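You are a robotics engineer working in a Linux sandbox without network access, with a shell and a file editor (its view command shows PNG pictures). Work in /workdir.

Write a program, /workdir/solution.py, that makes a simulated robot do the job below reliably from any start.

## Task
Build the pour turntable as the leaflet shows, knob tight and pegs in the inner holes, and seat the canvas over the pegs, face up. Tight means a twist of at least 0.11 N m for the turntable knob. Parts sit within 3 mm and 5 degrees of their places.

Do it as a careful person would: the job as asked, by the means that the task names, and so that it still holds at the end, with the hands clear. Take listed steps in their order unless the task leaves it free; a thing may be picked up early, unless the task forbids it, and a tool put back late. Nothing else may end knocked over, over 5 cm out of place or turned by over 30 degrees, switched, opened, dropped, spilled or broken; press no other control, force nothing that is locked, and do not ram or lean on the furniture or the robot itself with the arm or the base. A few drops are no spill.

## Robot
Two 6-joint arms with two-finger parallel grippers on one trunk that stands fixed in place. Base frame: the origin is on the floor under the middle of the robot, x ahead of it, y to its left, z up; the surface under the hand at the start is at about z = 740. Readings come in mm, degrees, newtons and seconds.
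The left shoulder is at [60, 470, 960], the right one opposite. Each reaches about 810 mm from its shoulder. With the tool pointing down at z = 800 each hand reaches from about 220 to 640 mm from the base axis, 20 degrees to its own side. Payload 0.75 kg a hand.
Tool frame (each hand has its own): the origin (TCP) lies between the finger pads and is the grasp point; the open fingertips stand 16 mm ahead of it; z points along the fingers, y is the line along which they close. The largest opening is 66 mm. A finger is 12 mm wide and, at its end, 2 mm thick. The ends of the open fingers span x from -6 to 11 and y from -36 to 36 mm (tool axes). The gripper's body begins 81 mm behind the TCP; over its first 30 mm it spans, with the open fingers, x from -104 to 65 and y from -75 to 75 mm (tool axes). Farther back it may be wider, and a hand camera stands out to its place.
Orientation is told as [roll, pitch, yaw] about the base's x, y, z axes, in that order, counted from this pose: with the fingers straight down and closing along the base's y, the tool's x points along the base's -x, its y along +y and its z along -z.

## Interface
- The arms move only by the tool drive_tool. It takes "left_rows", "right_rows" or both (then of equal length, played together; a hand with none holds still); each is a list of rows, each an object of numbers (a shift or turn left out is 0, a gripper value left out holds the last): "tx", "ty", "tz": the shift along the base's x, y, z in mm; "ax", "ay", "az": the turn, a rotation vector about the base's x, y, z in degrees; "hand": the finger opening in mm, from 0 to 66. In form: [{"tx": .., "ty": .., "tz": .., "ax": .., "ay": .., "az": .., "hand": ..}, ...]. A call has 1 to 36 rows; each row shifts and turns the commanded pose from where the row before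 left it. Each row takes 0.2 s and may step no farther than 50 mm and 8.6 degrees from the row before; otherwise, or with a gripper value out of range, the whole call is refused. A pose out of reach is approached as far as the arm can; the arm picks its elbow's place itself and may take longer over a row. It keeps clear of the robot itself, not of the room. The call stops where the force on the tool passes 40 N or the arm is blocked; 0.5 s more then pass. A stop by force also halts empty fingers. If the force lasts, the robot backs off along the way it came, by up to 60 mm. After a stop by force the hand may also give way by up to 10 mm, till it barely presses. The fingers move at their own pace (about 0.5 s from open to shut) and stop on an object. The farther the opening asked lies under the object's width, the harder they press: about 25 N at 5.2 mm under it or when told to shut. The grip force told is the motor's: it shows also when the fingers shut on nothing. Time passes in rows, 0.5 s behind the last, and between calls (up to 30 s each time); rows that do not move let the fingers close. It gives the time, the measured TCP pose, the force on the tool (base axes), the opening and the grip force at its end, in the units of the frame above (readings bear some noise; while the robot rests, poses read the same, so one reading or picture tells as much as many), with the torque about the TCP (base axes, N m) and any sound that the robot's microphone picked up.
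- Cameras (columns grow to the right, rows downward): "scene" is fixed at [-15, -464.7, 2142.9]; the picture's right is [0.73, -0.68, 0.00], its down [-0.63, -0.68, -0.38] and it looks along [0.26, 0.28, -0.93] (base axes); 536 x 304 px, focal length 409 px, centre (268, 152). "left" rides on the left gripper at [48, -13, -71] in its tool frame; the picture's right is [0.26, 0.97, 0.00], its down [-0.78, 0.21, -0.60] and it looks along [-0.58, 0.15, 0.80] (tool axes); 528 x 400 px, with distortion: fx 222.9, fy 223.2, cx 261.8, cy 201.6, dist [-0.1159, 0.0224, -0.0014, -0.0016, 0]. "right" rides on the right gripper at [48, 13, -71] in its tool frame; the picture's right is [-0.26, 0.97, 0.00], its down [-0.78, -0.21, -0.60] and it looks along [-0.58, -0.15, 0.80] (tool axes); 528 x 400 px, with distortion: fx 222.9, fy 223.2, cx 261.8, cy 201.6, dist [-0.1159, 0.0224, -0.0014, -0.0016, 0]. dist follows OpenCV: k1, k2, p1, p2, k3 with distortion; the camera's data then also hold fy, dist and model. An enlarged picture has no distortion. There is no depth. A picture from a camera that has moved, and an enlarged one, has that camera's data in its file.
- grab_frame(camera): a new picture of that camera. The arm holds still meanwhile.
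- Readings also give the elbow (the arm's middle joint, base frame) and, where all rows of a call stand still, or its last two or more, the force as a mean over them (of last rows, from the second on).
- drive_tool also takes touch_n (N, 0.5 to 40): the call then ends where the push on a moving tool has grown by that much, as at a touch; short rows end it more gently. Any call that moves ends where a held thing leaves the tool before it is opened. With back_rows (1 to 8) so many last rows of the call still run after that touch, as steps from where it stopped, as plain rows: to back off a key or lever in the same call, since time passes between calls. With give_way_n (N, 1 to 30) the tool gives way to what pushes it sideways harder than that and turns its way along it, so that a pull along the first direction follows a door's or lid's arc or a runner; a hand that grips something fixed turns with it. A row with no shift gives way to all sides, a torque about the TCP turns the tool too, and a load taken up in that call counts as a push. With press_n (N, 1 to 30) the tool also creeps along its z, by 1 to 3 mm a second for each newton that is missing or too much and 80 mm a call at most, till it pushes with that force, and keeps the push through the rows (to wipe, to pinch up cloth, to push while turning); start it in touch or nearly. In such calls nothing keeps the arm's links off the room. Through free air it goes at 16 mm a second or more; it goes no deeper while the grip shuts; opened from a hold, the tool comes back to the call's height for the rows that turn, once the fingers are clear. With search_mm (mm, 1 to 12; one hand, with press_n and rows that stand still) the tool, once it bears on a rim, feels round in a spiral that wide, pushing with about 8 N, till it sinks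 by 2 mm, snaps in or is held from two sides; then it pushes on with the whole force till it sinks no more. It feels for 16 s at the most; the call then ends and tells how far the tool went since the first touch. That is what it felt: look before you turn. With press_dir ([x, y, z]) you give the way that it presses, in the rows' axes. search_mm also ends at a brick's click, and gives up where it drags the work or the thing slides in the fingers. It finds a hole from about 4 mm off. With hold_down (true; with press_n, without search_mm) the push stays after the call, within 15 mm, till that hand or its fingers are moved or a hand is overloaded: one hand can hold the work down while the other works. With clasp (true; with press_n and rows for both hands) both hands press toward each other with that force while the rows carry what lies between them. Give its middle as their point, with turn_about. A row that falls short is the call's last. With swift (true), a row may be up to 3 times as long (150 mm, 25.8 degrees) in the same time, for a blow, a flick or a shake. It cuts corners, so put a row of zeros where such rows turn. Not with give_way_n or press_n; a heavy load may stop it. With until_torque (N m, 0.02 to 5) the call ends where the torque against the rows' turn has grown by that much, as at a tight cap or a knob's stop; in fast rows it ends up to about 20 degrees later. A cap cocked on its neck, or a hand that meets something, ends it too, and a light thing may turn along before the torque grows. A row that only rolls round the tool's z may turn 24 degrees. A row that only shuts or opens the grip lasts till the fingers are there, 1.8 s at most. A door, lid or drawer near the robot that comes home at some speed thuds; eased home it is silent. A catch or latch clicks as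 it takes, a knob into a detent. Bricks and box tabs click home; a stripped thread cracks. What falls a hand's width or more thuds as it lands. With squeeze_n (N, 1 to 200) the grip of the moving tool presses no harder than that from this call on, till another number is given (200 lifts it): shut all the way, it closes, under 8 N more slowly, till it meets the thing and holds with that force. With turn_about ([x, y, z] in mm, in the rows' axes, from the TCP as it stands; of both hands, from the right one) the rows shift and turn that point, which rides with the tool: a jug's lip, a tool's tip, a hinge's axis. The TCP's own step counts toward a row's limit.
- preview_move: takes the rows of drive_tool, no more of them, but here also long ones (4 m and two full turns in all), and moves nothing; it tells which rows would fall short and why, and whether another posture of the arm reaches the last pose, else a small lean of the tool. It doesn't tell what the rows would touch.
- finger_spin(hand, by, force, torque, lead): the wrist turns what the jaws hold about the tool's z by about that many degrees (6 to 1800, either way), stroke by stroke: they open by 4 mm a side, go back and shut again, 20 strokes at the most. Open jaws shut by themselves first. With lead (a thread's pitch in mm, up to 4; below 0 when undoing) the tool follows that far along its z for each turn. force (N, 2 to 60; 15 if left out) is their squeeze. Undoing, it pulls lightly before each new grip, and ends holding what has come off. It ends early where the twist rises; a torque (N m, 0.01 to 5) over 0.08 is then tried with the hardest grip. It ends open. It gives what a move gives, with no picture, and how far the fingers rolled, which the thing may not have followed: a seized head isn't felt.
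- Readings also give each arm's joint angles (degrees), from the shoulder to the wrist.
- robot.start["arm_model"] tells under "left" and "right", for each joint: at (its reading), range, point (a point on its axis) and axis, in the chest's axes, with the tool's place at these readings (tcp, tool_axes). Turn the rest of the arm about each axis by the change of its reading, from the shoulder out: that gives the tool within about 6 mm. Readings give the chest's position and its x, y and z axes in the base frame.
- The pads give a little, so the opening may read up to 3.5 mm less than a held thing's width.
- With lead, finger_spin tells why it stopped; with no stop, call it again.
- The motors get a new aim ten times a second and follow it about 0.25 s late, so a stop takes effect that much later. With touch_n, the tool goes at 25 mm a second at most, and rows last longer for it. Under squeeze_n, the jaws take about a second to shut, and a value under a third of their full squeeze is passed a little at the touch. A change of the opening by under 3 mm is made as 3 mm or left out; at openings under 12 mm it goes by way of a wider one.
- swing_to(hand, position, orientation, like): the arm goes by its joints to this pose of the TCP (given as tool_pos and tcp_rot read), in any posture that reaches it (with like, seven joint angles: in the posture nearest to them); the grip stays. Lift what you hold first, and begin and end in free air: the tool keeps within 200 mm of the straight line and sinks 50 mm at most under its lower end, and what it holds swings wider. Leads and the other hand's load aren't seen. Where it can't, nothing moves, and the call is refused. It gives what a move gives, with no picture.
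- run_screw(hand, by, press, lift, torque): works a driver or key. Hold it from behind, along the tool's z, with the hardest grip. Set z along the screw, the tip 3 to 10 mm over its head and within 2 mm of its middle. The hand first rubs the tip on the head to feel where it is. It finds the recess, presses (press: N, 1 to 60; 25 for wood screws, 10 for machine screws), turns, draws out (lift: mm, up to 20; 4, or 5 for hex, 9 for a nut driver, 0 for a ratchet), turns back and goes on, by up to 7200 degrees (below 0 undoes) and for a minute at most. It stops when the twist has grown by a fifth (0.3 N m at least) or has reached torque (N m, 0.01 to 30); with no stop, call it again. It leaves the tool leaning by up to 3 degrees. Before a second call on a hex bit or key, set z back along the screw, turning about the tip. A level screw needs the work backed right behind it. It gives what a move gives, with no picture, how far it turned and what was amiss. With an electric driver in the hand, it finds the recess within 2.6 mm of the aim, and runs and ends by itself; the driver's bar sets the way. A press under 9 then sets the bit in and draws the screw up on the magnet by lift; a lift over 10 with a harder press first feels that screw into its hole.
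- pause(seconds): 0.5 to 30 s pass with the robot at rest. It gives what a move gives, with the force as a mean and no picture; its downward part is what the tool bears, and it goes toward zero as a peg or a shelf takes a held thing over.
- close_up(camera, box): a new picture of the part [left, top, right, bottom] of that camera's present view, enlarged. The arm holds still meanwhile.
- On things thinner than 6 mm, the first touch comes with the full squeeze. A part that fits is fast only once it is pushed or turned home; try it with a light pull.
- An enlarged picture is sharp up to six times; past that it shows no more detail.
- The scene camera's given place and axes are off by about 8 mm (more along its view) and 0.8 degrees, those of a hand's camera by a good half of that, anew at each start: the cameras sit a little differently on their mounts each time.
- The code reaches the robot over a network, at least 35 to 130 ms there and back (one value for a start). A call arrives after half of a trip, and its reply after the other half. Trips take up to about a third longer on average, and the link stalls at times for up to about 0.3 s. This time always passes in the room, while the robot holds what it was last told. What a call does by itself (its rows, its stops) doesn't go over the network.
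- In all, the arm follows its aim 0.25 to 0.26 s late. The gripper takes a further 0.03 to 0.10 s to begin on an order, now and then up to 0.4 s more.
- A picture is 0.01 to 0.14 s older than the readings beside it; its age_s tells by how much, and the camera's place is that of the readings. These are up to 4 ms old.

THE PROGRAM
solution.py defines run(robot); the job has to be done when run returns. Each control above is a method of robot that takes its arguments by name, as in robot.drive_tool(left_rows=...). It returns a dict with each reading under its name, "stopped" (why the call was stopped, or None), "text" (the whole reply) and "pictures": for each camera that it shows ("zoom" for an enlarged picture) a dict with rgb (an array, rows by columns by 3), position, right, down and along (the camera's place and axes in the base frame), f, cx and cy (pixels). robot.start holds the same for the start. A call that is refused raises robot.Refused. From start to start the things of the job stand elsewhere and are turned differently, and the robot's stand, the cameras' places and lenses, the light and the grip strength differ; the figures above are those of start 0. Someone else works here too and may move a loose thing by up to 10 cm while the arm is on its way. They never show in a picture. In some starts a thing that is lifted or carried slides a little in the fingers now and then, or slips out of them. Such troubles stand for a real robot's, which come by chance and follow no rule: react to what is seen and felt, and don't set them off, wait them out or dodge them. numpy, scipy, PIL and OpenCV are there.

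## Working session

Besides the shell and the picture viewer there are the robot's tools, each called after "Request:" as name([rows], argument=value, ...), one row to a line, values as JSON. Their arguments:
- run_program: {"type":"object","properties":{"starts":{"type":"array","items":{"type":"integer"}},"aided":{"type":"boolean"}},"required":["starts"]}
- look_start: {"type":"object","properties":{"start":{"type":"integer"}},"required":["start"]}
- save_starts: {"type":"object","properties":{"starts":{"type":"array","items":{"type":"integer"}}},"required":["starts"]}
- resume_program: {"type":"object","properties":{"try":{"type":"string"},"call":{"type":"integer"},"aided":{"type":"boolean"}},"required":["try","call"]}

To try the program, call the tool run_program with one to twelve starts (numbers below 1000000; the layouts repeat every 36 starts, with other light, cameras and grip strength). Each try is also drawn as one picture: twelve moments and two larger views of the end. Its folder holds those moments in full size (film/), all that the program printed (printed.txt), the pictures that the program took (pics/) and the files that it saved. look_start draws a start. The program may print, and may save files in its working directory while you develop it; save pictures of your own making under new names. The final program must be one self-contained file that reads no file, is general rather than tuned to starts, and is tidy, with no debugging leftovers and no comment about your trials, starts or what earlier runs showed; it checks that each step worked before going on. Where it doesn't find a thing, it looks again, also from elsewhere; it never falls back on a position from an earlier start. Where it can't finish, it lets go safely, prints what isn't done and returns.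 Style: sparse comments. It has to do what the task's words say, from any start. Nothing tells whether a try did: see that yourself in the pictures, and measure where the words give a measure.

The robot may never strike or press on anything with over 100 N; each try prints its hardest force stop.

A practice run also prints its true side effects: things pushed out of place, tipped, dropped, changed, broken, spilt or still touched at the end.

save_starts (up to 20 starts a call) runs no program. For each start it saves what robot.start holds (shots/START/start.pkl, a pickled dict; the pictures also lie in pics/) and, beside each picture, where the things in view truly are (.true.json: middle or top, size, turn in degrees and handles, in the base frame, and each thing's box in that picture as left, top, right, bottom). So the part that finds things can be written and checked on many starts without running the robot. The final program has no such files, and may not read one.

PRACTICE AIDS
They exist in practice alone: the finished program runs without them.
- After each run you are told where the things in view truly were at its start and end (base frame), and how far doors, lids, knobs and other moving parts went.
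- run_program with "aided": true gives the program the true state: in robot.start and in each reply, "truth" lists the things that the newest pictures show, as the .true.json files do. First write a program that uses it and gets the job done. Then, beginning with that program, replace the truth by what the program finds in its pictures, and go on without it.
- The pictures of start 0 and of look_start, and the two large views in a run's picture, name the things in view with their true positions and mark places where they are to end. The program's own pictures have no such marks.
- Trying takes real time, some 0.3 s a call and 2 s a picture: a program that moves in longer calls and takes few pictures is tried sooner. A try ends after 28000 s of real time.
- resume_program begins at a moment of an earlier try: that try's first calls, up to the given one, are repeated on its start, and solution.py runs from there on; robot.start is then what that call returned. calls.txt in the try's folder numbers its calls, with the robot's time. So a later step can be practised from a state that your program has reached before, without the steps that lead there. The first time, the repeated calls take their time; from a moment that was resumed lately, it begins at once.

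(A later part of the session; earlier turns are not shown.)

```bash
cd /workdir && cat src/a_math.py src/b_vision.py src/c_shapes.py
```

```text
"""Build the pour turntable and seat the canvas on its pegs.

Lengths are in mm and angles in radians. Poses are 4x4 matrices; a part's origin is the middle of its underside.
"""
import collections
import contextlib
import functools
import itertools

import cv2
import numpy as np
from scipy.spatial import ConvexHull
from scipy.spatial.transform import Rotation

TABLE = 740.0
DEG = np.pi / 180
UP = np.array([0.0, 0.0, 1.0])


class Trouble(Exception):
    """A step did not work out."""


# ---------------------------------------------------------------- poses

def turn(v):
    return cv2.Rodrigues(np.asarray(v, float))[0]


def rotvec(R):
    return Rotation.from_matrix(R).as_rotvec()


def pose(R=np.eye(3), p=(0, 0, 0)):
    T = np.eye(4)
    T[:3, :3], T[:3, 3] = R, p
    return T


def shift(x=0.0, y=0.0, z=0.0):
    return pose(p=(x, y, z))


def spin(x=0.0, y=0.0, z=0.0):
    return pose(turn((x, y, z)))


def step(x):
    return pose(turn(x[:3]), x[3:])


def gap(A, B):
    """The step that leads from pose A to pose B."""
    D = inv(A) @ B
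    return np.r_[rotvec(D[:3, :3]), D[:3, 3]]


def between(A, B, n):
    return [A @ step(gap(A, B) * t) for t in np.linspace(0, 1, n)]


def inv(T):
    return pose(T[:3, :3].T, -T[:3, :3].T @ T[:3, 3])


def apply(T, P):
    return np.asarray(P, float) @ T[:3, :3].T + T[:3, 3]


def axes_pose(right, down, along, p):
    U, _, V = np.linalg.svd(np.array([right, down, along], float).T)
    return pose(U @ V, p)


def yaw_of(T):
    return np.arctan2(T[1, 0], T[0, 0])


def tilt_of(T):
    return np.arccos(np.clip(T[2, 2], -1, 1))


def wrap(a, period=2 * np.pi):
    return (a + period / 2) % period - period / 2


def norm(v):
    return np.linalg.norm(v, axis=-1)


def unit(v):
    return v / (norm(v)[..., None] + 1e-12)


# ---------------------------------------------------------------- kinematics

UPPER, FORE, HAND, CRANK = np.hypot(60, 300), 300.0, 200.0, np.arctan2(60, 300)
FLANGE = np.array([[0, 0, 1], [0, 1, 0], [-1, 0, 0.0]])
LOW = np.array([-120, -60, 34, -165, -98, -166]) * DEG
HIGH = np.array([120, 67, 160, 165, 120, 166]) * DEG
SPARE = np.array([4, 4, 14, 4, 4, 4]) * DEG


def forward(shoulder, q):
    """The tool's pose, and each joint's axis and place."""
    R1 = turn((0, 0, q[0]))
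    R2 = R1 @ turn((0, q[1], 0))
    R3 = R2 @ turn((0, q[2] - np.pi / 2, 0))
    R4 = R3 @ turn((q[3], 0, 0))
    R5 = R4 @ turn((0, q[4], 0))
    elbow = shoulder + R2 @ (60, 0, 300)
    wrist = elbow + FORE * R3[:, 0]
    axes = np.array([UP, R1[:, 1], R1[:, 1], R3[:, 0], R4[:, 1], R5[:, 0]])
    places = np.array([shoulder, shoulder, elbow, wrist, wrist, wrist])
    return pose(R5 @ turn((q[5], 0, 0)) @ FLANGE, wrist + HAND * R5[:, 0]), axes, places


def inverse(shoulder, T):
    """Joint angles for a tool pose, with the wrist bent down; the nearest ones if it is too far."""
    w = T[:3, 3] - HAND * T[:3, 2] - shoulder
    d = np.clip(norm(w), 50, UPPER + FORE - 1e-6)
    q0 = np.arctan2(w[1], w[0])
    q1 = np.arctan2(norm(w[:2]), w[2]) - np.arccos((UPPER ** 2 + d ** 2 - FORE ** 2) / (2 * UPPER * d)) - CRANK
    q2 = np.pi - np.arccos((UPPER ** 2 + FORE ** 2 - d ** 2) / (2 * UPPER * FORE)) + CRANK
    M = (turn((0, 0, q0)) @ turn((0, q1 + q2 - np.pi / 2, 0))).T @ T[:3, :3] @ FLANGE.T
    return np.array([q0, q1, q2, np.arctan2(M[1, 0], -M[2, 0]), np.arccos(np.clip(M[0, 0], -1, 1)), np.arctan2(M[0, 1], M[0, 2])])


def weight_torques(T, axes, places):
    """What the arm's own weight asks of each joint, in N m."""
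    shoulder, elbow, wrist = places[1:4]
    links = ((0.3 * shoulder + 0.7 * elbow, 8, 2), ((elbow + wrist) / 2, 7, 3), (apply(T, (-20, 0, -120)), 8, 6))
    out = np.zeros(6)
    for middle, weight, n in links:
        r = middle - places[:n]
        out[:n] += weight / 1000 * (axes[:n, 1] * r[:, 0] - axes[:n, 0] * r[:, 1])
    return out


# ---------------------------------------------------------------- pictures and outline fitting

class Picture:
    """An enlarged, undistorted picture."""

    def __init__(self, data):
        self.rgb = np.asarray(data['rgb'])
        self.size = np.array(self.rgb.shape[1::-1])
        self.f = np.array([data['f'], data.get('fy', data['f'])])
        self.centre = np.array([data['cx'], data['cy']]) - 0.5
        self.told = axes_pose(data['right'], data['down'], data['along'], data['position'])
        self.soften()

    def soften(self, passes=0):
        """Make the picture ready for finding edges; each pass wipes out more of any fine texture."""
        rgb = self.rgb
        for _ in range(passes):
            rgb = cv2.bilateralFilter(rgb, 11, 40, 5)
        self.smooth = cv2.GaussianBlur(np.sqrt(rgb.astype(np.float32) + 4), (0, 0), 0.9)
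        self.edge_maps = {}

    def project(self, P):
        return P[..., :2] / np.maximum(P[..., 2:], 1.0) * self.f + self.centre

    def holds(self, uv, margin=4):
        return ((uv > margin) & (uv < self.size - 1 - margin)).all(-1)

    def outline(self, T, P, D):
        """Pixels and normals of edge points P that run along D."""
        C = apply(T, P)
        uv = self.project(C)
        return uv, unit(self.project(C + 0.05 * D @ T[:3, :3].T) - uv)[:, ::-1] * (1, -1)

    def edges(self, uv, normal, reach):
        """Offset along each normal, and strength, of the likeliest edge."""
        t = np.arange(-reach - 2, reach + 2.01, 0.5)
        lines = uv[:, None] + t[:, None] * normal[:, None]
        along = normal[:, None, ::-1] * (1, -1)
        profile = np.mean([cv2.remap(self.smooth, (lines + k * along).astype(np.float32), None, cv2.INTER_CUBIC,
                                     borderMode=cv2.BORDER_REPLICATE) for k in (-2, 0, 2)], 0)
        g = norm(profile[:, 2:] - profile[:, :-2])
        peak = (g[:, 1:-1] >= g[:, :-2]) & (g[:, 1:-1] > g[:, 2:])
        score = peak * np.sqrt(g[:, 1:-1]) * np.exp(-0.5 * (t[2:-2] / (0.8 * reach)) ** 2)
        i, k = score.argmax(1) + 1, np.arange(len(uv))
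        a, b, c = g[k, i - 1], g[k, i], g[k, i + 1]
        found = score.max(1) > 0
        return found * (t[i + 1] + 0.25 * (a - c) / np.minimum(a - 2 * b + c, -1e-6)), found * b

    def edge_map(self, cell):
        """Edge strength in twelve directions on a grid of that many pixels."""
        if cell not in self.edge_maps:
            w, h = self.size // cell
            small = cv2.resize(self.smooth[:h * cell, :w * cell], (w, h), interpolation=cv2.INTER_AREA)
            small = cv2.GaussianBlur(small, (0, 0), 0.7)
            gx, gy = (cv2.Sobel(small, cv2.CV_32F, a, 1 - a) / 8 for a in (1, 0))
            xx, xy, yy = (gx * gx).sum(2), (gx * gy).sum(2), (gy * gy).sum(2)
            maps = []
            for u, v in zip(np.cos(np.arange(12) * np.pi / 12), np.sin(np.arange(12) * np.pi / 12)):
                across = np.maximum(xx * u * u + 2 * xy * u * v + yy * v * v, 0)
                g = np.maximum(np.sqrt(across) - 1.5 * np.sqrt(np.maximum(xx + yy - across, 0)), 0)
                maps.append(g / (g + 0.2))
            self.edge_maps[cell] = np.array(maps, np.float32)
        return self.edge_maps[cell]


class Fit:
    """A shape's pose in the camera's frame, drawn onto the edges of a picture."""

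    def __init__(self, picture, shape, T, expected, prior, hidden, reach):
        self.share, self.count, self.info = 0.0, 0, np.zeros((6, 6))
        tolerance = np.hypot(0.9, 0.2 * picture.f[0] / norm(T[:3, 3]))
        for reach in np.geomspace(max(reach, 3 * tolerance), 2 * tolerance, 5):
            P, D = shape.seen_from(inv(T)[:3, 3])
            uv, normal = picture.outline(T, P, D)
            keep = picture.holds(uv) & ~hidden(apply(T, P))
            if keep.sum() < 20:
                return
            P, uv, normal = P[keep], uv[keep], normal[keep]
            offset, strength = picture.edges(uv, normal, reach)
            target = uv + offset[:, None] * normal
            for k in range(4):
                C = apply(T, P)
                miss = ((picture.project(C) - target) * normal).sum(1)
                g = normal * picture.f / C[:, 2:]
                g = np.c_[g, -(g * C[:, :2]).sum(1) / C[:, 2]] @ T[:3, :3]
                J = np.c_[np.cross(P, g), g]
                scale = max(tolerance / 2, reach / 3 / (1 + k))
                weight = 0.3 * np.clip(strength / 0.2, 0, 1) / (scale ** 2 + miss ** 2)
                self.info = J.T @ (weight[:, None] * J)
                T = T @ step(-np.linalg.solve(self.info + prior, J.T @ (weight * miss) + prior @ gap(expected, T)))
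        off = gap(expected, T)
        self.pose, self.count = T, len(P)
        self.share = np.mean(np.clip(strength / 0.12, 0, 1) ** 2 * np.exp(-0.5 * (miss / tolerance) ** 2))
        self.share -= 0.003 * off @ prior @ off


def slide_match(picture, uv, normal, cell, cells):
    """Best score, and shift in pixels, of an outline that is slid over the edge map."""
    maps = picture.edge_map(cell)
    ij = np.round((uv + 0.5) / cell - 0.5).astype(int)
    ways = np.round(np.arctan2(normal[:, 1], normal[:, 0]) / np.pi * 12).astype(int) % 12
    d = np.arange(-cells, cells + 1)
    rows, cols = np.clip(ij[:, 1:] + d, 0, maps.shape[1] - 1), np.clip(ij[:, :1] + d, 0, maps.shape[2] - 1)
    score = maps[ways[:, None, None], rows[:, :, None], cols[:, None, :]].mean(0)
    score -= 0.03 * (d[:, None] ** 2 + d ** 2) / cells ** 2
    j, i = np.unravel_index(score.argmax(), score.shape)
    return score[j, i], np.array([d[i], d[j]]) * cell


def locate(picture, shape, expected, cov, hidden):
    """The best Fit within the spread cov of the expected pose, or None."""
    P, D = shape.seen_from(inv(expected)[:3, 3])
    uv = picture.project(apply(expected, P))
    keep = picture.holds(uv, -20) & ~hidden(apply(expected, P))
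    if keep.sum() < 20:
        return None
    keep = np.flatnonzero(keep)[::1 + keep.sum() // 160]
    P, D, uv = P[keep], D[keep], uv[keep]
    draws = np.random.default_rng(0).normal(size=(150, 6)) @ np.linalg.cholesky(cov).T * 1.2
    draws[0] = 0
    poses = [expected @ step(x) for x in draws]
    moves = np.array([picture.project(apply(T, P)) - uv for T in poses])
    shifts = moves.mean(1)
    radius = 2.6 * shifts.std(0).max() + 5
    warp = np.sqrt((norm(moves - shifts[:, None]) ** 2).mean())
    cell = int(np.clip(max(radius / 28, warp / 4), 2, 5))
    trials = []
    for T, moved in list(zip(poses, shifts))[:int(np.clip(10 * (warp / cell) ** 2, 6, 150))]:
        at, normal = picture.outline(T, P, D)
        score, slid = slide_match(picture, at - moved, normal, cell, int(min(radius, 240) / cell) + 1)
        depth = apply(T, P)[:, 2].mean()
        trials.append((score, shift(*((slid - moved) / picture.f * depth)) @ T))
    trials.sort(key=lambda trial: -trial[0])
    prior = np.linalg.inv(cov)
    best = max((Fit(picture, shape, T, expected, prior, hidden, 3 * cell) for _, T in trials[:5]),
               key=lambda fit: fit.share)
    return best if best.share > 0 else None


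# ---------------------------------------------------------------- shapes

class Solid:
    """A convex body."""

    def __init__(self, corners):
        self.corners = np.array(corners, float)
        planes = np.unique(ConvexHull(self.corners).equations.round(5), axis=0)
        self.normals, self.offsets = planes[:, :3].T, planes[:, 3]

    def distance(self, P):
        return (P @ self.normals + self.offsets).max(-1)

    def blocks(self, eye, P, grow):
        a, b = eye @ self.normals + self.offsets - grow, P @ self.normals + self.offsets - grow
        t = a / np.where(np.abs(a - b) < 1e-9, 1e-9, a - b)
        enter = np.where(a > 0, np.where(b < 0, t, 2), 0).max(1)
        return enter < np.where((a <= 0) & (b > 0), t, 1).min(1)


def circle(r, z, n, x=0.0, y=0.0):
    a = np.arange(n) * 2 * np.pi / n
    return np.c_[x + r * np.cos(a), y + r * np.sin(a), z + 0 * a], np.c_[-np.sin(a), np.cos(a), 0 * a]


def line(a, b, n):
    a, b = np.array(a, float), np.array(b, float)
    return a + (np.arange(n)[:, None] + 0.5) / n * (b - a), np.tile(unit(b - a), (n, 1))


def drum(r, z0, z1, top=None):
    n = 40 if r > 20 else 20
    return Solid(np.r_[circle(r, z0, n)[0], circle(top or r, z1, n)[0]])


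def block(x, y, z):
    return Solid(list(itertools.product(x, y, z)))


class Shape:
    """Solids, and edges: rings (r, z, points, fillet[, x, y]), flanks (r, z0, z1, points), lines (a, b, points)."""

    def __init__(self, solids, rings=(), flanks=(), lines=()):
        self.solids, self.flanks = solids, flanks
        edges = [circle(*ring[:3], *ring[4:]) for ring in rings] + [line(*ends) for ends in lines]
        edges = edges or [(solid.corners, solid.corners) for solid in solids]
        self.P, self.D = (np.vstack(part) for part in zip(*edges))
        self.fillet = np.zeros(len(self.P))
        fillets = [ring[3] for ring in rings for _ in range(ring[2])]
        self.fillet[:len(fillets)] = fillets
        self.cloud = np.vstack([self.P[::3]] + [solid.corners for solid in solids])
        self.radius, self.low, self.high = norm(self.cloud).max(), self.cloud.min(0), self.cloud.max(0)

    def hides(self, eye, P, grow):
        hidden = np.zeros(len(P), bool)
        for solid in self.solids:
            hidden |= solid.blocks(eye, P, grow)
        return hidden

    def edges_from(self, eye):
        """All edge points and their directions, and which of them show."""
        side = unit(np.cross(self.D, self.P - eye))
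        facing = (side * (unit(self.P * (1, 1, 0)) + np.sign(self.fillet)[:, None] * UP)).sum(1)
        edges = [(self.P + (np.abs(self.fillet) * np.sign(facing))[:, None] * side, self.D)]
        shows = [(self.fillet == 0) | (np.abs(facing) > 0.95)]
        distance, bearing = norm(eye[:2]), np.arctan2(eye[1], eye[0])
        for (r, z0, z1, n), way in itertools.product(self.flanks, (-1, 1)):
            a = bearing + way * np.arccos(min(r / distance, 1))
            edges.append(line((r * np.cos(a), r * np.sin(a), z0), (r * np.cos(a), r * np.sin(a), z1), n))
            shows.append(np.full(n, distance > 1.5 * r))
        P, D = (np.vstack(part) for part in zip(*edges))
        return P, D, np.concatenate(shows) & ~self.hides(eye, P, -0.25)

    def seen_from(self, eye):
        P, D, shows = self.edges_from(eye)
        return P[shows], D[shows]


def outline_of(corners, z, n):
    return [((*corners[i - 1], z), (*corners[i], z), n) for i in range(len(corners))]


SIGNS = ((1, 1), (1, -1), (-1, -1), (-1, 1))
TIP_TOP, INNER_HOLE, STEM, CANVAS_REST = 100.0, 92.8, 10.4, 45.0


def base_shape():
    dome = Solid(np.vstack([circle(r, z, 40)[0] for r, z in ((72, 10), (72, 20.5), (15, 24))]))
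    return Shape([drum(79, 1, 18.8), dome, drum(15, 10, 28.9), drum(5, 20, 91), drum(4, 88, 99)],
                 rings=[(77, 16.7, 120, 3), (77, 4.7, 60, -3), (15, 28.9, 30, 0), (3, TIP_TOP, 16, 0), (5, 91, 16, 0)],
                 flanks=[(5, 30, 88, 18), (80, 5, 16, 2)])


def ring_shape(r, bore):
    return Shape([drum(r, 0, 12)], [(r, 12, 60, 0), (r, 0, 60, 0), (bore, 12, 30, 0)], [(r, 1, 11, 6)])


def hub_shape(boss=27.0, flange=9.0, top=27.0, bore=5.4, near=11.3, far=18.5):
    lugs = [[(s * near, t * near), (s * far, t * near), (s * far, t * far), (s * near, t * far)] for s, t in SIGNS]
    return Shape([drum(55, 1, flange), drum(boss, 0, top)]
                 + [block((s * near, s * far), (t * near, t * far), (20, 33)) for s, t in SIGNS],
                 rings=[(55, flange, 80, 0), (55, 1, 50, 0), (boss, top, 50, 0), (bore, top, 20, 0)],
                 flanks=[(boss, 12, 24, 4)], lines=[edge for lug in lugs for edge in outline_of(lug, 33, 4)])


def bar_shape(notch_up, notch=10.5, bore=6.0, hole=4.5, inner=INNER_HOLE, outer=118.2):
    top = 6 if notch_up else 12
    lines = []
    for s, t in SIGNS:
        lines += [((s * notch, t * 10, z), (s * 130, t * 10, z), n) for z, n in ((12, 30), (0, 12))]
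    for s in (-1, 1):
        lines += [((s * 130, -10, 12), (s * 130, 10, 12), 8), ((-notch, s * 10, top), (notch, s * 10, top), 6)]
        lines += [((s * notch, -10, 12), (s * notch, 10, 12), 8)] * notch_up
    solids = [block((s * notch, s * 130), (-10, 10), (0, 12)) for s in (-1, 1)]
    return Shape(solids + [block((-12, 12), (-10, 10), (top - 6, top))], lines=lines,
                 rings=[(bore, top, 24, 0)] + [(hole, 12, 20, 0, x, 0) for x in (-outer, -inner, inner, outer)])


def peg_shape(r=11.5, low=STEM, high=34.4, pin=40.9, thin=4.0, stem=4.0):
    return Shape([drum(r, low, high - 0.5), drum(thin, 0, pin), drum(thin, pin, 44, 0.5)],
                 rings=[(r - 0.8, high - 0.8, 50, 0.8), (r, low, 50, 0), (thin, pin, 14, 0), (thin, high, 14, 0),
                        (stem, 1, 12, 0)],
                 flanks=[(r, 13, 31, 12), (thin, 35, 40, 3), (stem, 2, 9, 4)])


def canvas_shape(half=101.5, low=0.0, high=17.0):
    square = [(s * half, t * half) for s, t in SIGNS]
    return Shape([block((-half, half), (-half, half), (0, 17))],
                 lines=outline_of(square, high, 50) + outline_of(square, low, 25))


SHAPES = {
    'base': base_shape(),
    'bearing': ring_shape(17, 5.5),
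    'hub': hub_shape(),
    'blue arm': bar_shape(True),
    'silver arm': bar_shape(False),
    'collar': ring_shape(13, 5.45),
    'knob': Shape([drum(17, 1.3, 12.5), drum(16, 12.5, 14, 15.7)],
                  [(15.7, 14, 60, 0), (17.05, 12.5, 60, 0.002), (17.05, 1.3, 60, 0)], [(17.05, 2, 11, 6)]),
    'peg': peg_shape(),
    'canvas': canvas_shape(),
    'battens': Shape([block((-110, 110), (s * 41, s * 59), (0, 45)) for s in (-1, 1)]),
    'rack': Shape([block((-100, 100), (-16, 16), (0, 15))]),
    'leaflet': Shape([Solid([(x, y, z) for y in (-215, 215) for x, z in ((-3, 0), (200, 0), (180, 270), (200, 270))])]),
    # The robot's platform, with the room that the robot keeps from itself.
    'platform': Shape([Solid([(x, y, z) for y in (-650, 650)
                              for x, z in ((-300, 0), (155, 0), (174, 30), (174, 99), (152, 119), (-300, 119))])]),
}

# Height at which a thing is pinched, lowest height for the fingertips, and its width there.
GRIPS = {'bearing': (7, 2.2, 34), 'collar': (7, 2.2, 26), 'knob': (8, 2.5, 34), 'hub': (19, 11.5, 54),
         'blue arm': (7, 2.2, 20), 'silver arm': (7, 2.2, 20), 'peg': (25, 17, 23), 'base': (50, 34, 10)}
# The same for the base once that part is on it.
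HANDLES = {'bearing': (58, 44, 10), 'hub': (86, 76, 10), 'blue arm': (89, 82, 10), 'collar': (86, 82, 26), 'knob': (100, 94, 34)}

PAD = 4.5
# Along a finger: z, x from, x to, thickness.
FINGER = ((16, -0.5, 9.5, 2), (0, -6, 13, 7), (-20, -13, 17, 13), (-40, -20, 23, 21), (-76, -29, 29, 23))


def finger_edges(width):
    lines = []
    for s in (-1, 1):
        y = width / 2 + 0.2
        lines += [((0.6, s * y, 16), (8.4, s * y, 16), 8),
                  ((-1.09, s * (y + 0.19), 14), (-10.75, s * (y + 2.82), -14), 16),
                  ((9.8, s * (y + 2.14), 14), (14.4, s * (y + 12.33), -9), 16)]
    return Shape([], lines=lines)


@functools.lru_cache(None)
def finger_shape(width):
    return Shape([Solid([(x, s * (width / 2 + y), z) for z, x0, x1, thick in FINGER[i:i + 2]
                         for x in (x0, x1) for y in (0, thick)]) for s in (-1, 1) for i in range(4)])


@functools.lru_cache(None)
def hand_points(side, width):
    """Points on a hand's surface in its tool frame, and the extra room that each needs."""
    points = []
    for z, s in itertools.product((16, 11, 5, -2, -10, -20, -30, -42, -54, -66), (-1, 1)):
        x0, x1, thick = (np.interp(-z, [-row[0] for row in FINGER], [row[k] for row in FINGER]) for k in (1, 2, 3))
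        points += [(x, s * (width / 2 + y), z, max(-z / 20, 0))
                   for x in np.linspace(x0, x1, 3 if z > -25 else 5) for y in (0, thick)]
    for x, y, z in (((-32, 32), (-75, 75), (-78, -105)), ((-107, -50), (-25, 25), (-95, -142)),
                    ((40, 65), (-side * 27, side), (-62, -92)), ((-32, 32), (-32, 32), (-140, -235))):
        grid = [np.linspace(a, b, int(abs(b - a) / 18) + 2) for a, b in (x, y, z)]
        points += [(*p, 5) for p in itertools.product(*grid) if p[0] in x or p[1] in y or p[2] == z[0]]
    points = np.array(points)
    return points[:, :3], points[:, 3]
```

```bash
cd /workdir && cat src/i_job.py
```

```text
# ---------------------------------------------------------------- building the turntable

# Height of each part's underside on the spindle, and the part that it is lined up with.
STACK = {'bearing': (29, 'base'), 'hub': (40.7, 'base'), 'blue arm': (67.4, 'hub'), 'silver arm': (67.4, 'blue arm'),
         'collar': (79.4, 'base'), 'knob': (101, 'base')}
ROUND = ('bearing', 'collar', 'peg')
STROKE = 145 * DEG
# The twist to be read at the knob: twice what counts as tight, and the wrist's friction on top.
TIGHT = 0.27


def around_hole(x):
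    return np.vstack([circle(4.5, 12, 8, x)[0], [(x + dx, y, 12) for dx in (-30, 30) for y in (-10, 10)]])


class Builder(Handler):
    station, tight = np.inf, False

    def prepare(self):
        for arm in self.arms:
            arm.glide([arm.joints(shift(z=max(1020 - arm.pose[2, 3], 0)) @ arm.pose), arm.park], hand=OPEN)
        for arm in self.arms:
            arm.swing(arm.park)
        base, canvas = self.part['base'], self.part['canvas']
        self.search([base, canvas])
        self.calibrate(self.right, [(base, 240), (base, 220), (base, 240), (base, 200), (base, 240)])
        self.calibrate(self.left, [(canvas, 300), (canvas, 280), (base, 260), (canvas, 280), (base, 240)])
        self.place_battens()
        self.part['battens'].checked = True
        with contextlib.suppress(Trouble):
            self.search([thing for thing in self.world.things if thing.kind in LOOSE])

    def look_near(self, arm, T, thing, sigma, focus=None):
        """Measure a part of the turntable from pose T, or from as near to it as the held thing allows."""
        bodies, views = self.world.bodies(), []
        for dx, dy in itertools.product(range(-90, 91, 30), repeat=2):
            q = arm.joints(shift(dx, dy) @ T)
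            if arm.strain(q) < np.inf and self.room(arm, arm.tool(q), bodies, 12, load=arm.load) > 10:
                views.append((np.hypot(dx, dy) / 100 + 4 * max(0.55 - self.shows(arm, q, thing, focus), 0), q))
        views = [q for cost, q in sorted(views, key=lambda view: view[0])[:2] if cost < 2.1]
        for q in views + [None]:
            if q is not None:
                self.go(arm, q=q)
            elif not self.go_view(arm, thing, 220, focus=focus):
                break
            sight = self.see(arm, thing, sigma, focus=focus)
            if sight:
                level = shift(*sight.pose[:2, 3], thing.pose[2, 3]) @ spin(z=yaw_of(sight.pose))
                mark = Mark(level, np.r_[sigma[:2], spread(0, 60, 60, 0.6)[2:]])
                self.world.add_view(mark, arm, sight.q, sight.seen, sight.info)
                self.world.adjust()
                self.follow(thing, mark.pose)
                top = apply(mark.pose, (0, 0, thing.shape.high[2]))
                return shift(*top[:2], thing.pose[2, 3]) @ spin(z=yaw_of(mark.pose))
        return None

    def find_turntable(self, arm):
        """Look for the base, and for the way in which what is on it is turned."""
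        base = self.part['base']
        thing = next((self.part[kind] for kind in ('blue arm', 'hub') if self.is_on(self.part[kind])), base)
        tried = []
        for attempt in range(4):
            if attempt == 2 or not base.known:
                base.forget()
                self.search([base])
            if self.go_view(arm, thing, 230, unlike=tried):
                tried.append(arm.want)
                widest = 0 if thing is base else 84 if thing.kind != 'hub' and not self.is_on(self.part['silver arm']) else 36
                turns = sorted(range(-widest, widest + 1, 12), key=abs)
                sigma = spread(1, 0.1 if thing is base else 6, 5, 0.6)
                sight = self.see(arm, thing, None, [(thing.pose @ spin(z=a * DEG), sigma) for a in turns], enough=0.6)
                if sight:
                    return self.follow(thing, sight.pose)
        raise Trouble('the turntable could not be made out')

    def follow(self, thing, T):
        """Take over the place and the turn that were measured on a part of the turntable."""
        base, hub = self.part['base'], self.part['hub']
        if thing is not base:
            hub.local = hub.local @ spin(z=wrap(yaw_of(T) - yaw_of(thing.pose)))
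        if thing is base or norm(T[:2, 3] - base.pose[:2, 3]) > 1.5:
            base.rest(shift(*T[:2, 3], TABLE) @ spin(z=yaw_of(base.pose)))
            base.checked = True

    def seats(self, kind):
        """The poses in which a part may sit on the spindle, with their costs."""
        height, support = STACK[kind]
        yaws = {'blue arm': range(0, 360, 90), 'silver arm': (90, 270)}.get(kind, range(0, 360, 15))
        T = shift(*self.part['base'].pose[:2, 3], TABLE + height) @ spin(z=yaw_of(self.part[support].pose))
        return [(0, T @ spin(z=yaw * DEG)) for yaw in yaws]

    def turntable(self):
        base = self.part['base']
        return [thing for thing in self.world.things if thing is base or thing.rides_on(base)]

    def can_slide(self, ways, gone=()):
        """Along which of the ways the base has room, once some things are gone."""
        start, room = self.part['base'].pose[:2, 3], self.free_room([*self.turntable(), *gone])
        return room(start + np.linspace(0, 1, 20)[:, None, None] * ways).min(0) >= min(88, room(start) - 2)

    def base_spot(self):
        """Where the base should stand so that both arms reach it, and the loose things in its way there."""
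        base, shoulders = self.part['base'], [arm.shoulder[:2] for arm in self.arms]
        loose = [thing for thing in self.world.standing() if thing.kind in LOOSE and thing.mark]
        start = base.pose[:2, 3]
        spots = np.array([start, *itertools.product(range(280, 600, 8), range(-330, 100, 8))])
        way = spots - start
        cost = ((np.maximum(norm(spots - shoulders[1]) - 530, 0) / 22) ** 2 + norm(way) / 100 + (norm(way) > 0)
                + (np.maximum(norm(spots - shoulders[0]) - 660, 0) / 50) ** 2 + (np.maximum(360 - spots[:, 0], 0) / 30) ** 2)
        cost += 100 * ~self.can_slide(way, loose)
        for kind, wanted in (('canvas', 180), ('leaflet', 135)):
            if self.part[kind].mark:
                P = apply(inv(self.part[kind].pose), np.c_[spots, np.full(len(spots), self.part[kind].pose[2, 3] + 5)])
                cost += (np.maximum(wanted - self.part[kind].shape.solids[0].distance(P), 0) / 20) ** 2
        blocked = []
        for thing in loose:
            P = apply(thing.pose, thing.shape.cloud)[:, None, :2] - start
            along = np.clip((P * way).sum(2) / (norm(way) ** 2 + 1e-9), 0, 1)
            blocked.append((norm(P - along[..., None] * way).min(0) < np.minimum(95, norm(P).min() - 2)))
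            cost += 1.5 * blocked[-1] + 0.5 * (norm(P - way).min(0) < 125)
        k = cost.argmin()
        return spots[k], [thing for thing, hit in zip(loose, blocked) if hit[k]]

    def check_base(self):
        base = self.part['base']
        if not base.checked and self.is_on(self.part['hub']):
            self.find_turntable(self.right)
        elif not base.checked:
            self.inspect(base)

    def slide_base(self, way):
        """Slide the base, which is too heavy to lift, along a way or a good part of it. False if there is no hold."""
        base = self.part['base']
        base.grip = [GRIPS['base'], *(grip for kind, grip in HANDLES.items() if self.is_on(self.part[kind]))][-1]
        goals = [(8 * (1 - share), shift(*way * share) @ base.pose) for share in (1, 0.7, 0.4)]
        hold = self.plan(base, goals, self.arms, 0, limit=40)
        if hold is None:
            return False
        self.take(base, hold)
        self.tight = False  # if it is dragged by the knob, that may turn
        arm, way = hold.arm, hold.goal[:2, 3] - base.pose[:2, 3]
        for leg in (way + FLEX * unit(way), -FLEX * unit(way)):
            arm.straight(shift(*leg) @ arm.tool(arm.want), 6)
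        base.rest(self.resting(base, base.pose))
        self.release(arm, hold.opening, stand_off(base))
        return True

    def place_base(self):
        """Bring the base to where the knob and the canvas can be put on."""
        base = self.part['base']
        for _ in range(10):
            self.check_base()
            start, (spot, blockers) = base.pose[:2, 3], self.base_spot()
            if norm(spot - start) < 12:
                self.station = start
            if norm(self.station - start) < 15:
                return
            if blockers:
                self.move_aside(blockers[0], self.arms if blockers[0].kind == 'peg' else [self.right], (start, spot))
            elif not self.slide_base(spot - start):
                self.station = start
                return
        self.station = base.pose[:2, 3]
        raise Trouble('the base could not be brought within reach')

    def grip_cost(self, thing, skip, extra):
        """What the best hold of a thing would cost without some things, and with extra shapes at their poses."""
        bodies = self.world.bodies([thing, *skip]) + [(inv(T), T[:3, 3], shape) for shape, T in extra]
        return min((hold.cost for hold in self.holds(thing, self.arms, True, bodies)), default=np.inf)

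    def make_room(self, thing):
        """Slide the base away from a thing that cannot be reached beside it. False if that would not help."""
        table, start = self.turntable(), self.part['base'].pose[:2, 3]
        if self.is_perched(thing, thing.pose) or self.grip_cost(thing, table, []) > 20:
            return False
        ways = np.vstack([circle(length, 0, 12)[0][:, :2] for length in (45, 85, 130)])
        reach = np.min([norm(start + ways - arm.shoulder[:2]) for arm in self.arms], axis=0)
        ways = ways[self.can_slide(ways) & (reach < 640)]
        costs = [norm(way) / 30 + self.grip_cost(thing, table, [(part.shape, shift(*way) @ part.pose) for part in table])
                 for way in ways]
        if min(costs, default=np.inf) > 25 or not self.slide_base(ways[np.argmin(costs)]):
            return False
        self.check_base()
        return True

    def lay_ready(self):
        """Fetch the knob into the right hand's reach, and other things out from where the cross of arms will be."""
        knob, collar, parts = self.part['knob'], self.part['collar'], [self.part[kind] for kind in STACK]
        with contextlib.suppress(Trouble):
            if knob.known and self.plan(knob, self.seats('knob'), [self.right], 35) is None:
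                self.move_aside(knob, [self.right])
        for thing in [collar, knob] + self.pegs:
            centre = shift(*self.part['base'].pose[:2, 3], TABLE)
            if thing.known and norm(thing.middle - centre[:3, 3]) < 190:
                crosses = [[(SHAPES[kind], centre @ shift(z=STACK[kind][0]) @ spin(z=(yaw + 90 * (kind == 'blue arm')) * DEG))
                            for kind in ('hub', 'blue arm', 'silver arm', 'knob')] for yaw in (0, 30, 60)]
                if np.median([self.grip_cost(thing, parts, cross) for cross in crosses]) > 10:
                    with contextlib.suppress(Trouble):
                        self.move_aside(thing, self.arms if thing.kind == 'peg' else [self.right])

    def turn_table(self, angle):
        """Turn the cross of arms by the end of one of them."""
        centre, best = self.part['base'].pose[:3, 3], (np.inf,)
        turned = lambda a: shift(*centre) @ spin(z=a) @ shift(*-centre)
        bars = [bar for bar in (self.part['blue arm'], self.part['silver arm']) if self.is_on(bar)]
        riders = [thing for thing in self.world.things if thing in bars or thing.holder in bars]
        bodies, pegs = self.world.bodies(riders), self.world.bodies(set(self.world.things) - set(riders) | set(bars))
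        for bar, end, x, lean, arm in itertools.product(bars, (0, np.pi), (122, 58), (0, 15, 30), self.arms):
            for flip in (0, np.pi):
                R = facing(yaw_of(bar.pose) + end + flip, lean * np.cos(flip) * DEG)
                T = pinch(R, apply(bar.pose @ spin(z=end), (x, 0, 7)), bar.pose[2, 3])
                cost = max(self.effort(arm, turned(angle * t) @ T, bodies, 44, 50, 0) for t in (0, 0.33, 0.67, 1))
                roll = arm.joints(turned(angle) @ T)[5] - arm.joints(T)[5]
                if cost < best[0] and abs(roll) < np.pi and self.room(arm, T, pegs, 9, 20) > 4:
                    best = (cost, arm, T)
        if best[0] > 50:
            raise Trouble('the turntable cannot be turned')
        _, arm, T = best
        self.go(arm, T @ shift(z=-55), width=44)
        arm.straight(T @ shift(z=-30), 5)
        if arm.creep(T, PINCH, T[:3, 2], pace=3) < 3 and arm.fingers(14) > 16.5:
            start = arm.tool(arm.want)
            arm.play([arm.joints(turned(a) @ start) for a in np.linspace(0, angle, int(abs(angle) / (2.5 * DEG)) + 2)[1:]])
            self.part['hub'].local = self.part['hub'].local @ spin(z=wrap(yaw_of(arm.pose) - yaw_of(T)))
        self.release(arm, 44, 55)
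        self.find_turntable(arm)

    @staticmethod
    def is_on(thing):
        return isinstance(thing.holder, Thing)

    def best_turn(self, plan, angles):
        """The Hold that a plan gives, and the turn of the cross that it needs first."""
        hub, best = self.part['hub'], (np.inf, None, 0)
        start = hub.local
        for angle in angles if self.is_on(self.part['blue arm']) else (0,):
            extra = (angle != 0) * 3 + abs(angle) / 90
            if extra + 3 < best[0]:
                hub.local = start if angle == 0 else start @ spin(z=angle * DEG)
                hold = plan()
                if hold and hold.cost + extra < best[0]:
                    best = (hold.cost + extra, hold, angle * DEG)
        hub.local = start
        return best[1:]

    def fetch(self, thing, goals, arms, rise):
        """Pick a thing up so that it can be put at one of the goals; make room or shift it if there is no such hold."""
        angles = (0, 30, -30, 60, -60, 90, -90) + (135, -135, 180) * (thing.kind == 'peg')
        for _ in range(8):
            if not thing.checked:
                self.inspect(thing)
            lane = (self.part['base'].pose[:2, 3], self.station)
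            perched = self.is_perched(thing, thing.pose)
            hold, angle = self.best_turn(lambda: self.plan(thing, goals(), arms, rise), (0,) if perched else angles)
            if hold and not angle:
                self.pick(thing, hold)
                return hold
            if hold is None:
                hold, angle = self.best_turn(lambda: self.aside_plan(thing, arms, lane), (0, 25, -25, 45))
            if angle:
                self.turn_table(np.clip(angle, -np.pi / 2, np.pi / 2))
            elif hold or not self.make_room(thing):
                self.move_aside(thing, arms, lane)
                self.place_base()
        raise Trouble(f'there is no way to bring the {thing.kind} to its place')

    def fit_on(self, hold, support, entry, focus=None, enough=3.0):
        """Line the held thing up with a part of the turntable and lower it to its goal, which is returned."""
        arm, thing, relative = hold.arm, hold.arm.held, inv(support.pose) @ hold.goal
        over = lambda goal: shift(z=entry + 25) @ goal @ inv(thing.local)
        sigma = spread(0.3, 0.1, 1.5, 0.5) if support.kind == 'base' else spread(1, 4, 1.5, 0.5)
        for _ in range(4):
            found = self.look_near(arm, over(support.pose @ relative), support, sigma, focus)
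            if found is None:
                self.find_turntable(arm)
                continue
            goal = found @ relative
            self.go(arm, over(goal))
            self.see_held(arm)
            height = self.sink(arm, goal, entry, 5, enough)
            seating = thing.kind == 'peg' and height < enough
            for force in (14, 21) if seating else ():
                arm.press(thing.local[:3, 3], force)
                self.check_grip(arm)
                height = thing.pose[2, 3] - goal[2, 3]
                if height < 0.5:
                    break
            arm.ease()
            if seating or 'arm' in thing.kind and height < enough:  # these can give way in the fingers
                self.see_held(arm, needed=False)
                height = max(height, thing.pose[2, 3] - goal[2, 3] - 1.5) + 10 * (tilt_of(thing.pose) > 9 * DEG)
            if height < 3:
                return goal
            arm.straight(over(shift(*(thing.pose - goal)[:2, 3]) @ goal), 5)
            self.see_held(arm)
        raise Trouble(f'the {thing.kind} does not go into its place')

    def fell_at(self, thing, place):
        return thing.mark is not None and norm(thing.pose[:2, 3] - place[:2]) < 12

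    def confirm(self, arm, thing):
        """See a part that should now be on the turntable, from elsewhere too if need be."""
        tried = []
        for again in (False, True, True):
            if again and self.go_view(arm, thing, 190, unlike=tried):
                tried.append(arm.want)
            if sight := self.see(arm, thing, spread(1.5, 0.1 if thing.kind in ROUND else 2, 2.5, 2.5)):
                return sight
        thing.forget()
        raise Trouble(f'the {thing.kind} is not on the turntable')

    def stack(self, kind):
        thing, base, arm, (seat, support) = self.part[kind], self.part['base'], self.right, STACK[kind]
        holder = self.part['hub'] if 'arm' in kind else base
        self.place_base()
        if self.fell_at(thing, base.pose[:3, 3]):
            goal = thing.pose
            self.go_view(arm, thing, 220)
        else:
            hold = self.fetch(thing, lambda: self.seats(kind), self.arms, TIP_TOP - seat + 25)
            arm, goal = hold.arm, self.fit_on(hold, self.part[support], TIP_TOP - seat)
        thing.fix(holder, inv(holder.pose) @ shift(*base.pose[:2, 3], TABLE + seat) @ spin(z=yaw_of(goal)))
        thing.checked = True
        if arm.held:
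            self.release(arm, arm.opening, TIP_TOP - seat + 20)
        seen = self.confirm(arm, thing).pose
        if seen[2, 3] - TABLE - seat > 4 or tilt_of(seen) > 5 * DEG:
            thing.local = inv(holder.pose) @ seen
            raise Trouble(f'the {kind} has not gone all the way down')

    def start_knob(self):
        """Set the knob on the spindle and give it most of a turn."""
        knob, base, arm = self.part['knob'], self.part['base'], self.right
        hold = self.fetch(knob, lambda: self.seats('knob'), [arm], 35)
        goal = min((T for _, T in self.seats('knob')), key=lambda T: abs(arm.joints(T @ inv(knob.local))[5] + 135 * DEG))
        goal = self.fit_on(hold._replace(goal=goal), base, 0)
        start = arm.tool(arm.want) @ knob.local
        helix = [shift(z=-a / 360) @ start @ spin(z=-a * DEG) for a in range(8, 273, 8)]
        arm.play([arm.joints(T @ inv(knob.local)) for T in helix], level=True)
        knob.fix(base, shift(z=goal[2, 3] - TABLE))
        arm.held = None
        arm.fingers(46)

    def twist(self, arm):
        """Turn the gripped knob through one stroke, in small steps once it resists. True if it is tight."""
        while not arm.roll(STROKE, until_torque=0.12):
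            if 'torque' not in arm.stopped:
                raise Trouble(f'the hand was stopped at the knob: {arm.stopped}')
            slack = 0
            while slack < 8 and arm.want[5] < HIGH[5]:
                arm.roll(arm.want[5] + 1.5 * DEG)
                if arm.torque[2] > TIGHT:
                    return True
                slack += arm.torque[2] < 0.14
            if arm.want[5] > STROKE - 10 * DEG:
                break
        return False

    def tighten(self):
        knob, base, arm = self.part['knob'], self.part['base'], self.right
        self.place_base()
        if self.fell_at(knob, base.pose[:3, 3]):
            knob.fix(base, shift(z=STACK['knob'][0]))
        if not self.is_on(knob):
            self.start_knob()
        over = lambda: pose(facing(yaw_of(arm.pose) + np.pi), knob.pose[:3, 3] + 14 * UP)
        if norm(arm.pose[:3, 3] - over()[:3, 3]) > 20:
            self.go(arm, q=np.r_[arm.joints(shift(z=40) @ over())[:5], -STROKE], width=46)
        for _ in range(12):
            arm.roll(-STROKE)
            sight = self.see(arm, knob, spread(0.7, 0.1, 1.5, 1.5))
            if sight is None or tilt_of(sight.pose) > 4 * DEG:
                self.release(arm, 50, 50)
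                knob.forget()
                raise Trouble('the knob has not taken the thread')
            self.follow(base, sight.pose)
            knob.local = shift(z=sight.pose[2, 3] - TABLE)
            arm.creep(over(), PINCH * UP)
            arm.settle(over(), PINCH * UP)
            self.tight = 29 < arm.fingers(0) < 36 and self.twist(arm)
            arm.fingers(46)
            if self.tight:
                self.release(arm, 46, 50)
                if knob.local[2, 3] > 97:
                    raise Trouble('the knob jams before it is down on the collar')
                return self.find_turntable(arm)
        raise Trouble('the knob does not get tight')

    def free_holes(self):
        holes = [(self.part[kind], x) for kind in ('blue arm', 'silver arm') for x in (-INNER_HOLE, INNER_HOLE)]
        return [(bar, x) for bar, x in holes if not any(peg.holder is bar and peg.local[0, 3] * x > 0 for peg in self.pegs)]

    def set_peg(self, peg):
        place = lambda hole: apply(hole[0].pose, (hole[1], 0, 0))
        hole = next((hole for hole in self.free_holes() if self.fell_at(peg, place(hole))), None)
        if hole:
            arm = min(self.arms, key=lambda arm: norm(place(hole) - arm.shoulder))
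            self.go_view(arm, peg, 200)
        else:
            goals = lambda: [(0, bar.pose @ shift(x, 0, 12 - STEM) @ spin(z=yaw * DEG))
                             for bar, x in self.free_holes() for yaw in range(0, 360, 20)]
            hold = self.fetch(peg, goals, self.arms, 35)
            arm, hole = hold.arm, min(self.free_holes(), key=lambda hole: norm(place(hole) - hold.goal[:3, 3]))
            self.fit_on(hold, hole[0], STEM, around_hole(hole[1]), 6)
        peg.fix(hole[0], shift(hole[1], 0, 12 - STEM))
        if arm.held:
            self.release(arm, arm.opening, 50)
        self.press_home(arm, peg)

    def press_home(self, arm, peg):
        """Measure a peg against the arm that it is in, and press it again while it stands proud or askew."""
        bar, local = peg.holder, peg.local
        for force in (20, 28, None):
            sight = self.confirm(arm, peg)
            below = self.see(arm, bar, spread(1, 3, 1.5, 0.6), focus=around_hole(local[0, 3]))
            if below:
                self.follow(bar, below.pose)
            off, info = gap((below or bar).pose @ local, sight.pose)[3:], sight.info[3:, 3:]
            proud = info[2] @ off / info[2, 2] if below else off[2] - 2
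            if proud < 2.2 and tilt_of(sight.pose) < 4 * DEG:
                return
            holds = self.holds(peg, self.arms)
            if force is None or not holds:
                raise Trouble('a peg does not go home')
            arm = holds[0].arm
            self.take(peg, holds[0])
            arm.press(peg.local[:3, 3], force)
            arm.ease()
            peg.fix(bar, local)
            self.release(arm, arm.opening, 50)

    def set_pegs(self):
        """Set the pegs one by one; one that gives trouble waits until the others are in."""
        for peg in [peg for peg in self.pegs if self.is_on(peg) and peg.doubtful]:
            arm = min(self.arms, key=lambda arm: norm(peg.middle - arm.shoulder))
            self.go_view(arm, peg, 190)
            self.press_home(arm, peg)
            peg.doubtful = False
        while loose := [peg for peg in self.pegs if not self.is_on(peg)]:
            peg = min(loose, key=lambda peg: (peg.doubtful, not peg.known, peg.known and -peg.pose[1, 3]))
            self.place_base()
            peg.doubtful = True
            self.set_peg(peg)
            peg.doubtful = False
```

Request:
run_program(starts=[180,185,191], aided=false)

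```text
start 180: the program ran to its end; ended at 1176 s after 916 calls; force stops 0; side effects: none; picture: runs/054_start180/film.png
truly, at the start (base frame, mm): turntable base middle [501.0, -198.0, 790.0], turned 95.0 degrees; thrust bearing middle [273.0, -528.0, 746.0], turned 94.0 degrees; turntable hub middle [489.0, -374.0, 756.0], turned 75.0 degrees; blue turntable arm middle [374.0, -481.0, 746.0], turned -96.0 degrees; silver turntable arm middle [279.0, -153.0, 746.0], turned 94.0 degrees; brass collar middle [480.0, -493.0, 746.0], turned 42.0 degrees; canvas peg middle [390.0, 360.0, 762.0], turned -59.0 degrees; canvas peg middle [285.0, 185.0, 767.0], turned -90.0 degrees; canvas peg middle [285.0, 135.0, 767.0], turned -90.0 degrees; canvas peg middle [415.0, 15.0, 762.0], turned 83.0 degrees; class canvas middle [465.0, 160.0, 793.0], turned -90.0 degrees; turntable knob middle [490.0, -566.0, 747.0], turned 80.0 degrees; turntable leaflet middle [719.0, -207.0, 873.0], turned -90.0 degrees
truly, at the end (base frame, mm): turntable base middle [425.0, -124.0, 790.0], turned 90.0 degrees; turntable hub middle [425.0, -124.0, 797.0], turned 143.0 degrees; blue turntable arm middle [425.0, -124.0, 813.0], turned -128.0 degrees; silver turntable arm middle [425.0, -124.0, 813.0], turned 143.0 degrees; brass collar middle [425.0, -124.0, 825.0], turned 99.0 degrees; canvas peg middle [351.0, -69.0, 830.0], turned -38.0 degrees; canvas peg middle [499.0, -180.0, 830.0], turned -32.0 degrees; canvas peg middle [482.0, -51.0, 830.0], turned -100.0 degrees; canvas peg middle [368.0, -197.0, 831.0], turned 34.0 degrees; class canvas middle [425.0, -125.0, 852.0], turned -83.0 degrees
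Trying again: the peg is no longer where it was.
Trying again: the peg is no longer where it was.
The turntable is built and the canvas is seated.

start 185: the program ran to its end; ended at 1121 s after 853 calls; force stops 0; side effects: none; picture: runs/054_start185/film.png
truly, at the start (base frame, mm): turntable base middle [450.0, -9.0, 790.0], turned 76.0 degrees; thrust bearing middle [371.0, -388.0, 746.0], turned -156.0 degrees; turntable hub middle [649.0, -225.0, 756.0], turned 166.0 degrees; blue turntable arm middle [468.0, -496.0, 746.0], turned -174.0 degrees; silver turntable arm middle [447.0, -228.0, 746.0], turned 32.0 degrees; brass collar middle [296.0, -171.0, 746.0], turned -177.0 degrees; canvas peg middle [304.0, 430.0, 762.0], turned -62.0 degrees; canvas peg middle [379.0, 286.0, 762.0], turned 64.0 degrees; canvas peg middle [335.0, 285.0, 767.0], turned -90.0 degrees; canvas peg middle [384.0, 175.0, 762.0], turned -114.0 degrees; class canvas middle [515.0, 310.0, 793.0], turned -90.0 degrees; turntable knob middle [671.0, -387.0, 747.0], turned 138.0 degrees
truly, at the end (base frame, mm): turntable base middle [412.0, -55.0, 790.0], turned 77.0 degrees; turntable hub middle [412.0, -55.0, 797.0], turned -157.0 degrees; blue turntable arm middle [412.0, -55.0, 813.0], turned -156.0 degrees; silver turntable arm middle [412.0, -55.0, 813.0], turned 112.0 degrees; brass collar middle [412.0, -55.0, 825.0], turned 141.0 degrees; canvas peg middle [378.0, 31.0, 830.0], turned -69.0 degrees; canvas peg middle [328.0, -93.0, 831.0], turned 3.0 degrees; canvas peg middle [496.0, -17.0, 831.0], turned -140.0 degrees; canvas peg middle [447.0, -141.0, 830.0], turned -165.0 degrees; class canvas middle [412.0, -56.0, 852.0],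 turned -111.0 degrees
The turntable is built and the canvas is seated.

start 191: the program ran to its end; ended at 1116 s after 834 calls; force stops 0; side effects: none; picture: runs/054_start191/film.png
truly, at the start (base frame, mm): turntable base middle [425.0, 26.0, 790.0], turned 58.0 degrees; thrust bearing middle [241.0, -57.0, 746.0], turned -110.0 degrees; turntable hub middle [466.0, -238.0, 756.0], turned 149.0 degrees; blue turntable arm middle [286.0, -342.0, 746.0], turned -124.0 degrees; silver turntable arm middle [444.0, -500.0, 746.0], turned -8.0 degrees; canvas peg middle [261.0, 400.0, 762.0], turned -34.0 degrees; canvas peg middle [287.0, 328.0, 751.0], turned 94.0 degrees; canvas peg middle [235.0, 235.0, 767.0], turned -90.0 degrees; canvas peg middle [223.0, 65.0, 762.0], turned 56.0 degrees; class canvas middle [415.0, 260.0, 793.0], turned -90.0 degrees; turntable knob middle [298.0, -186.0, 747.0], turned 111.0 degrees
truly, at the end (base frame, mm): turntable base middle [395.0, -26.0, 790.0], turned 82.0 degrees; turntable hub middle [395.0, -25.0, 797.0], turned -159.0 degrees; blue turntable arm middle [395.0, -25.0, 813.0], turned -68.0 degrees; silver turntable arm middle [395.0, -25.0, 813.0], turned 21.0 degrees; canvas peg middle [362.0, 60.0, 830.0], turned 96.0 degrees; canvas peg middle [309.0, -59.0, 830.0], turned 142.0 degrees; class canvas middle [394.0, -25.0, 852.0], turned -114.0 degrees
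The turntable is built and the canvas is seated.
```

```bash
cd /workdir && cat src/*.py | cmp - solution.py && echo "solution = plain build" && md5sum solution.py && ls runs | tail -5 && ls runs/054_start191 && cat runs/054_start191/printed.txt
```

```text
solution = plain build
7324355fdd0f1a449e6f7b01dbd53b5a  solution.py
053_start166
053_start167
054_start180
054_start185
054_start191
calls.txt
film
film.png
pics
printed.txt
solution.py
The turntable is built and the canvas is seated.
```

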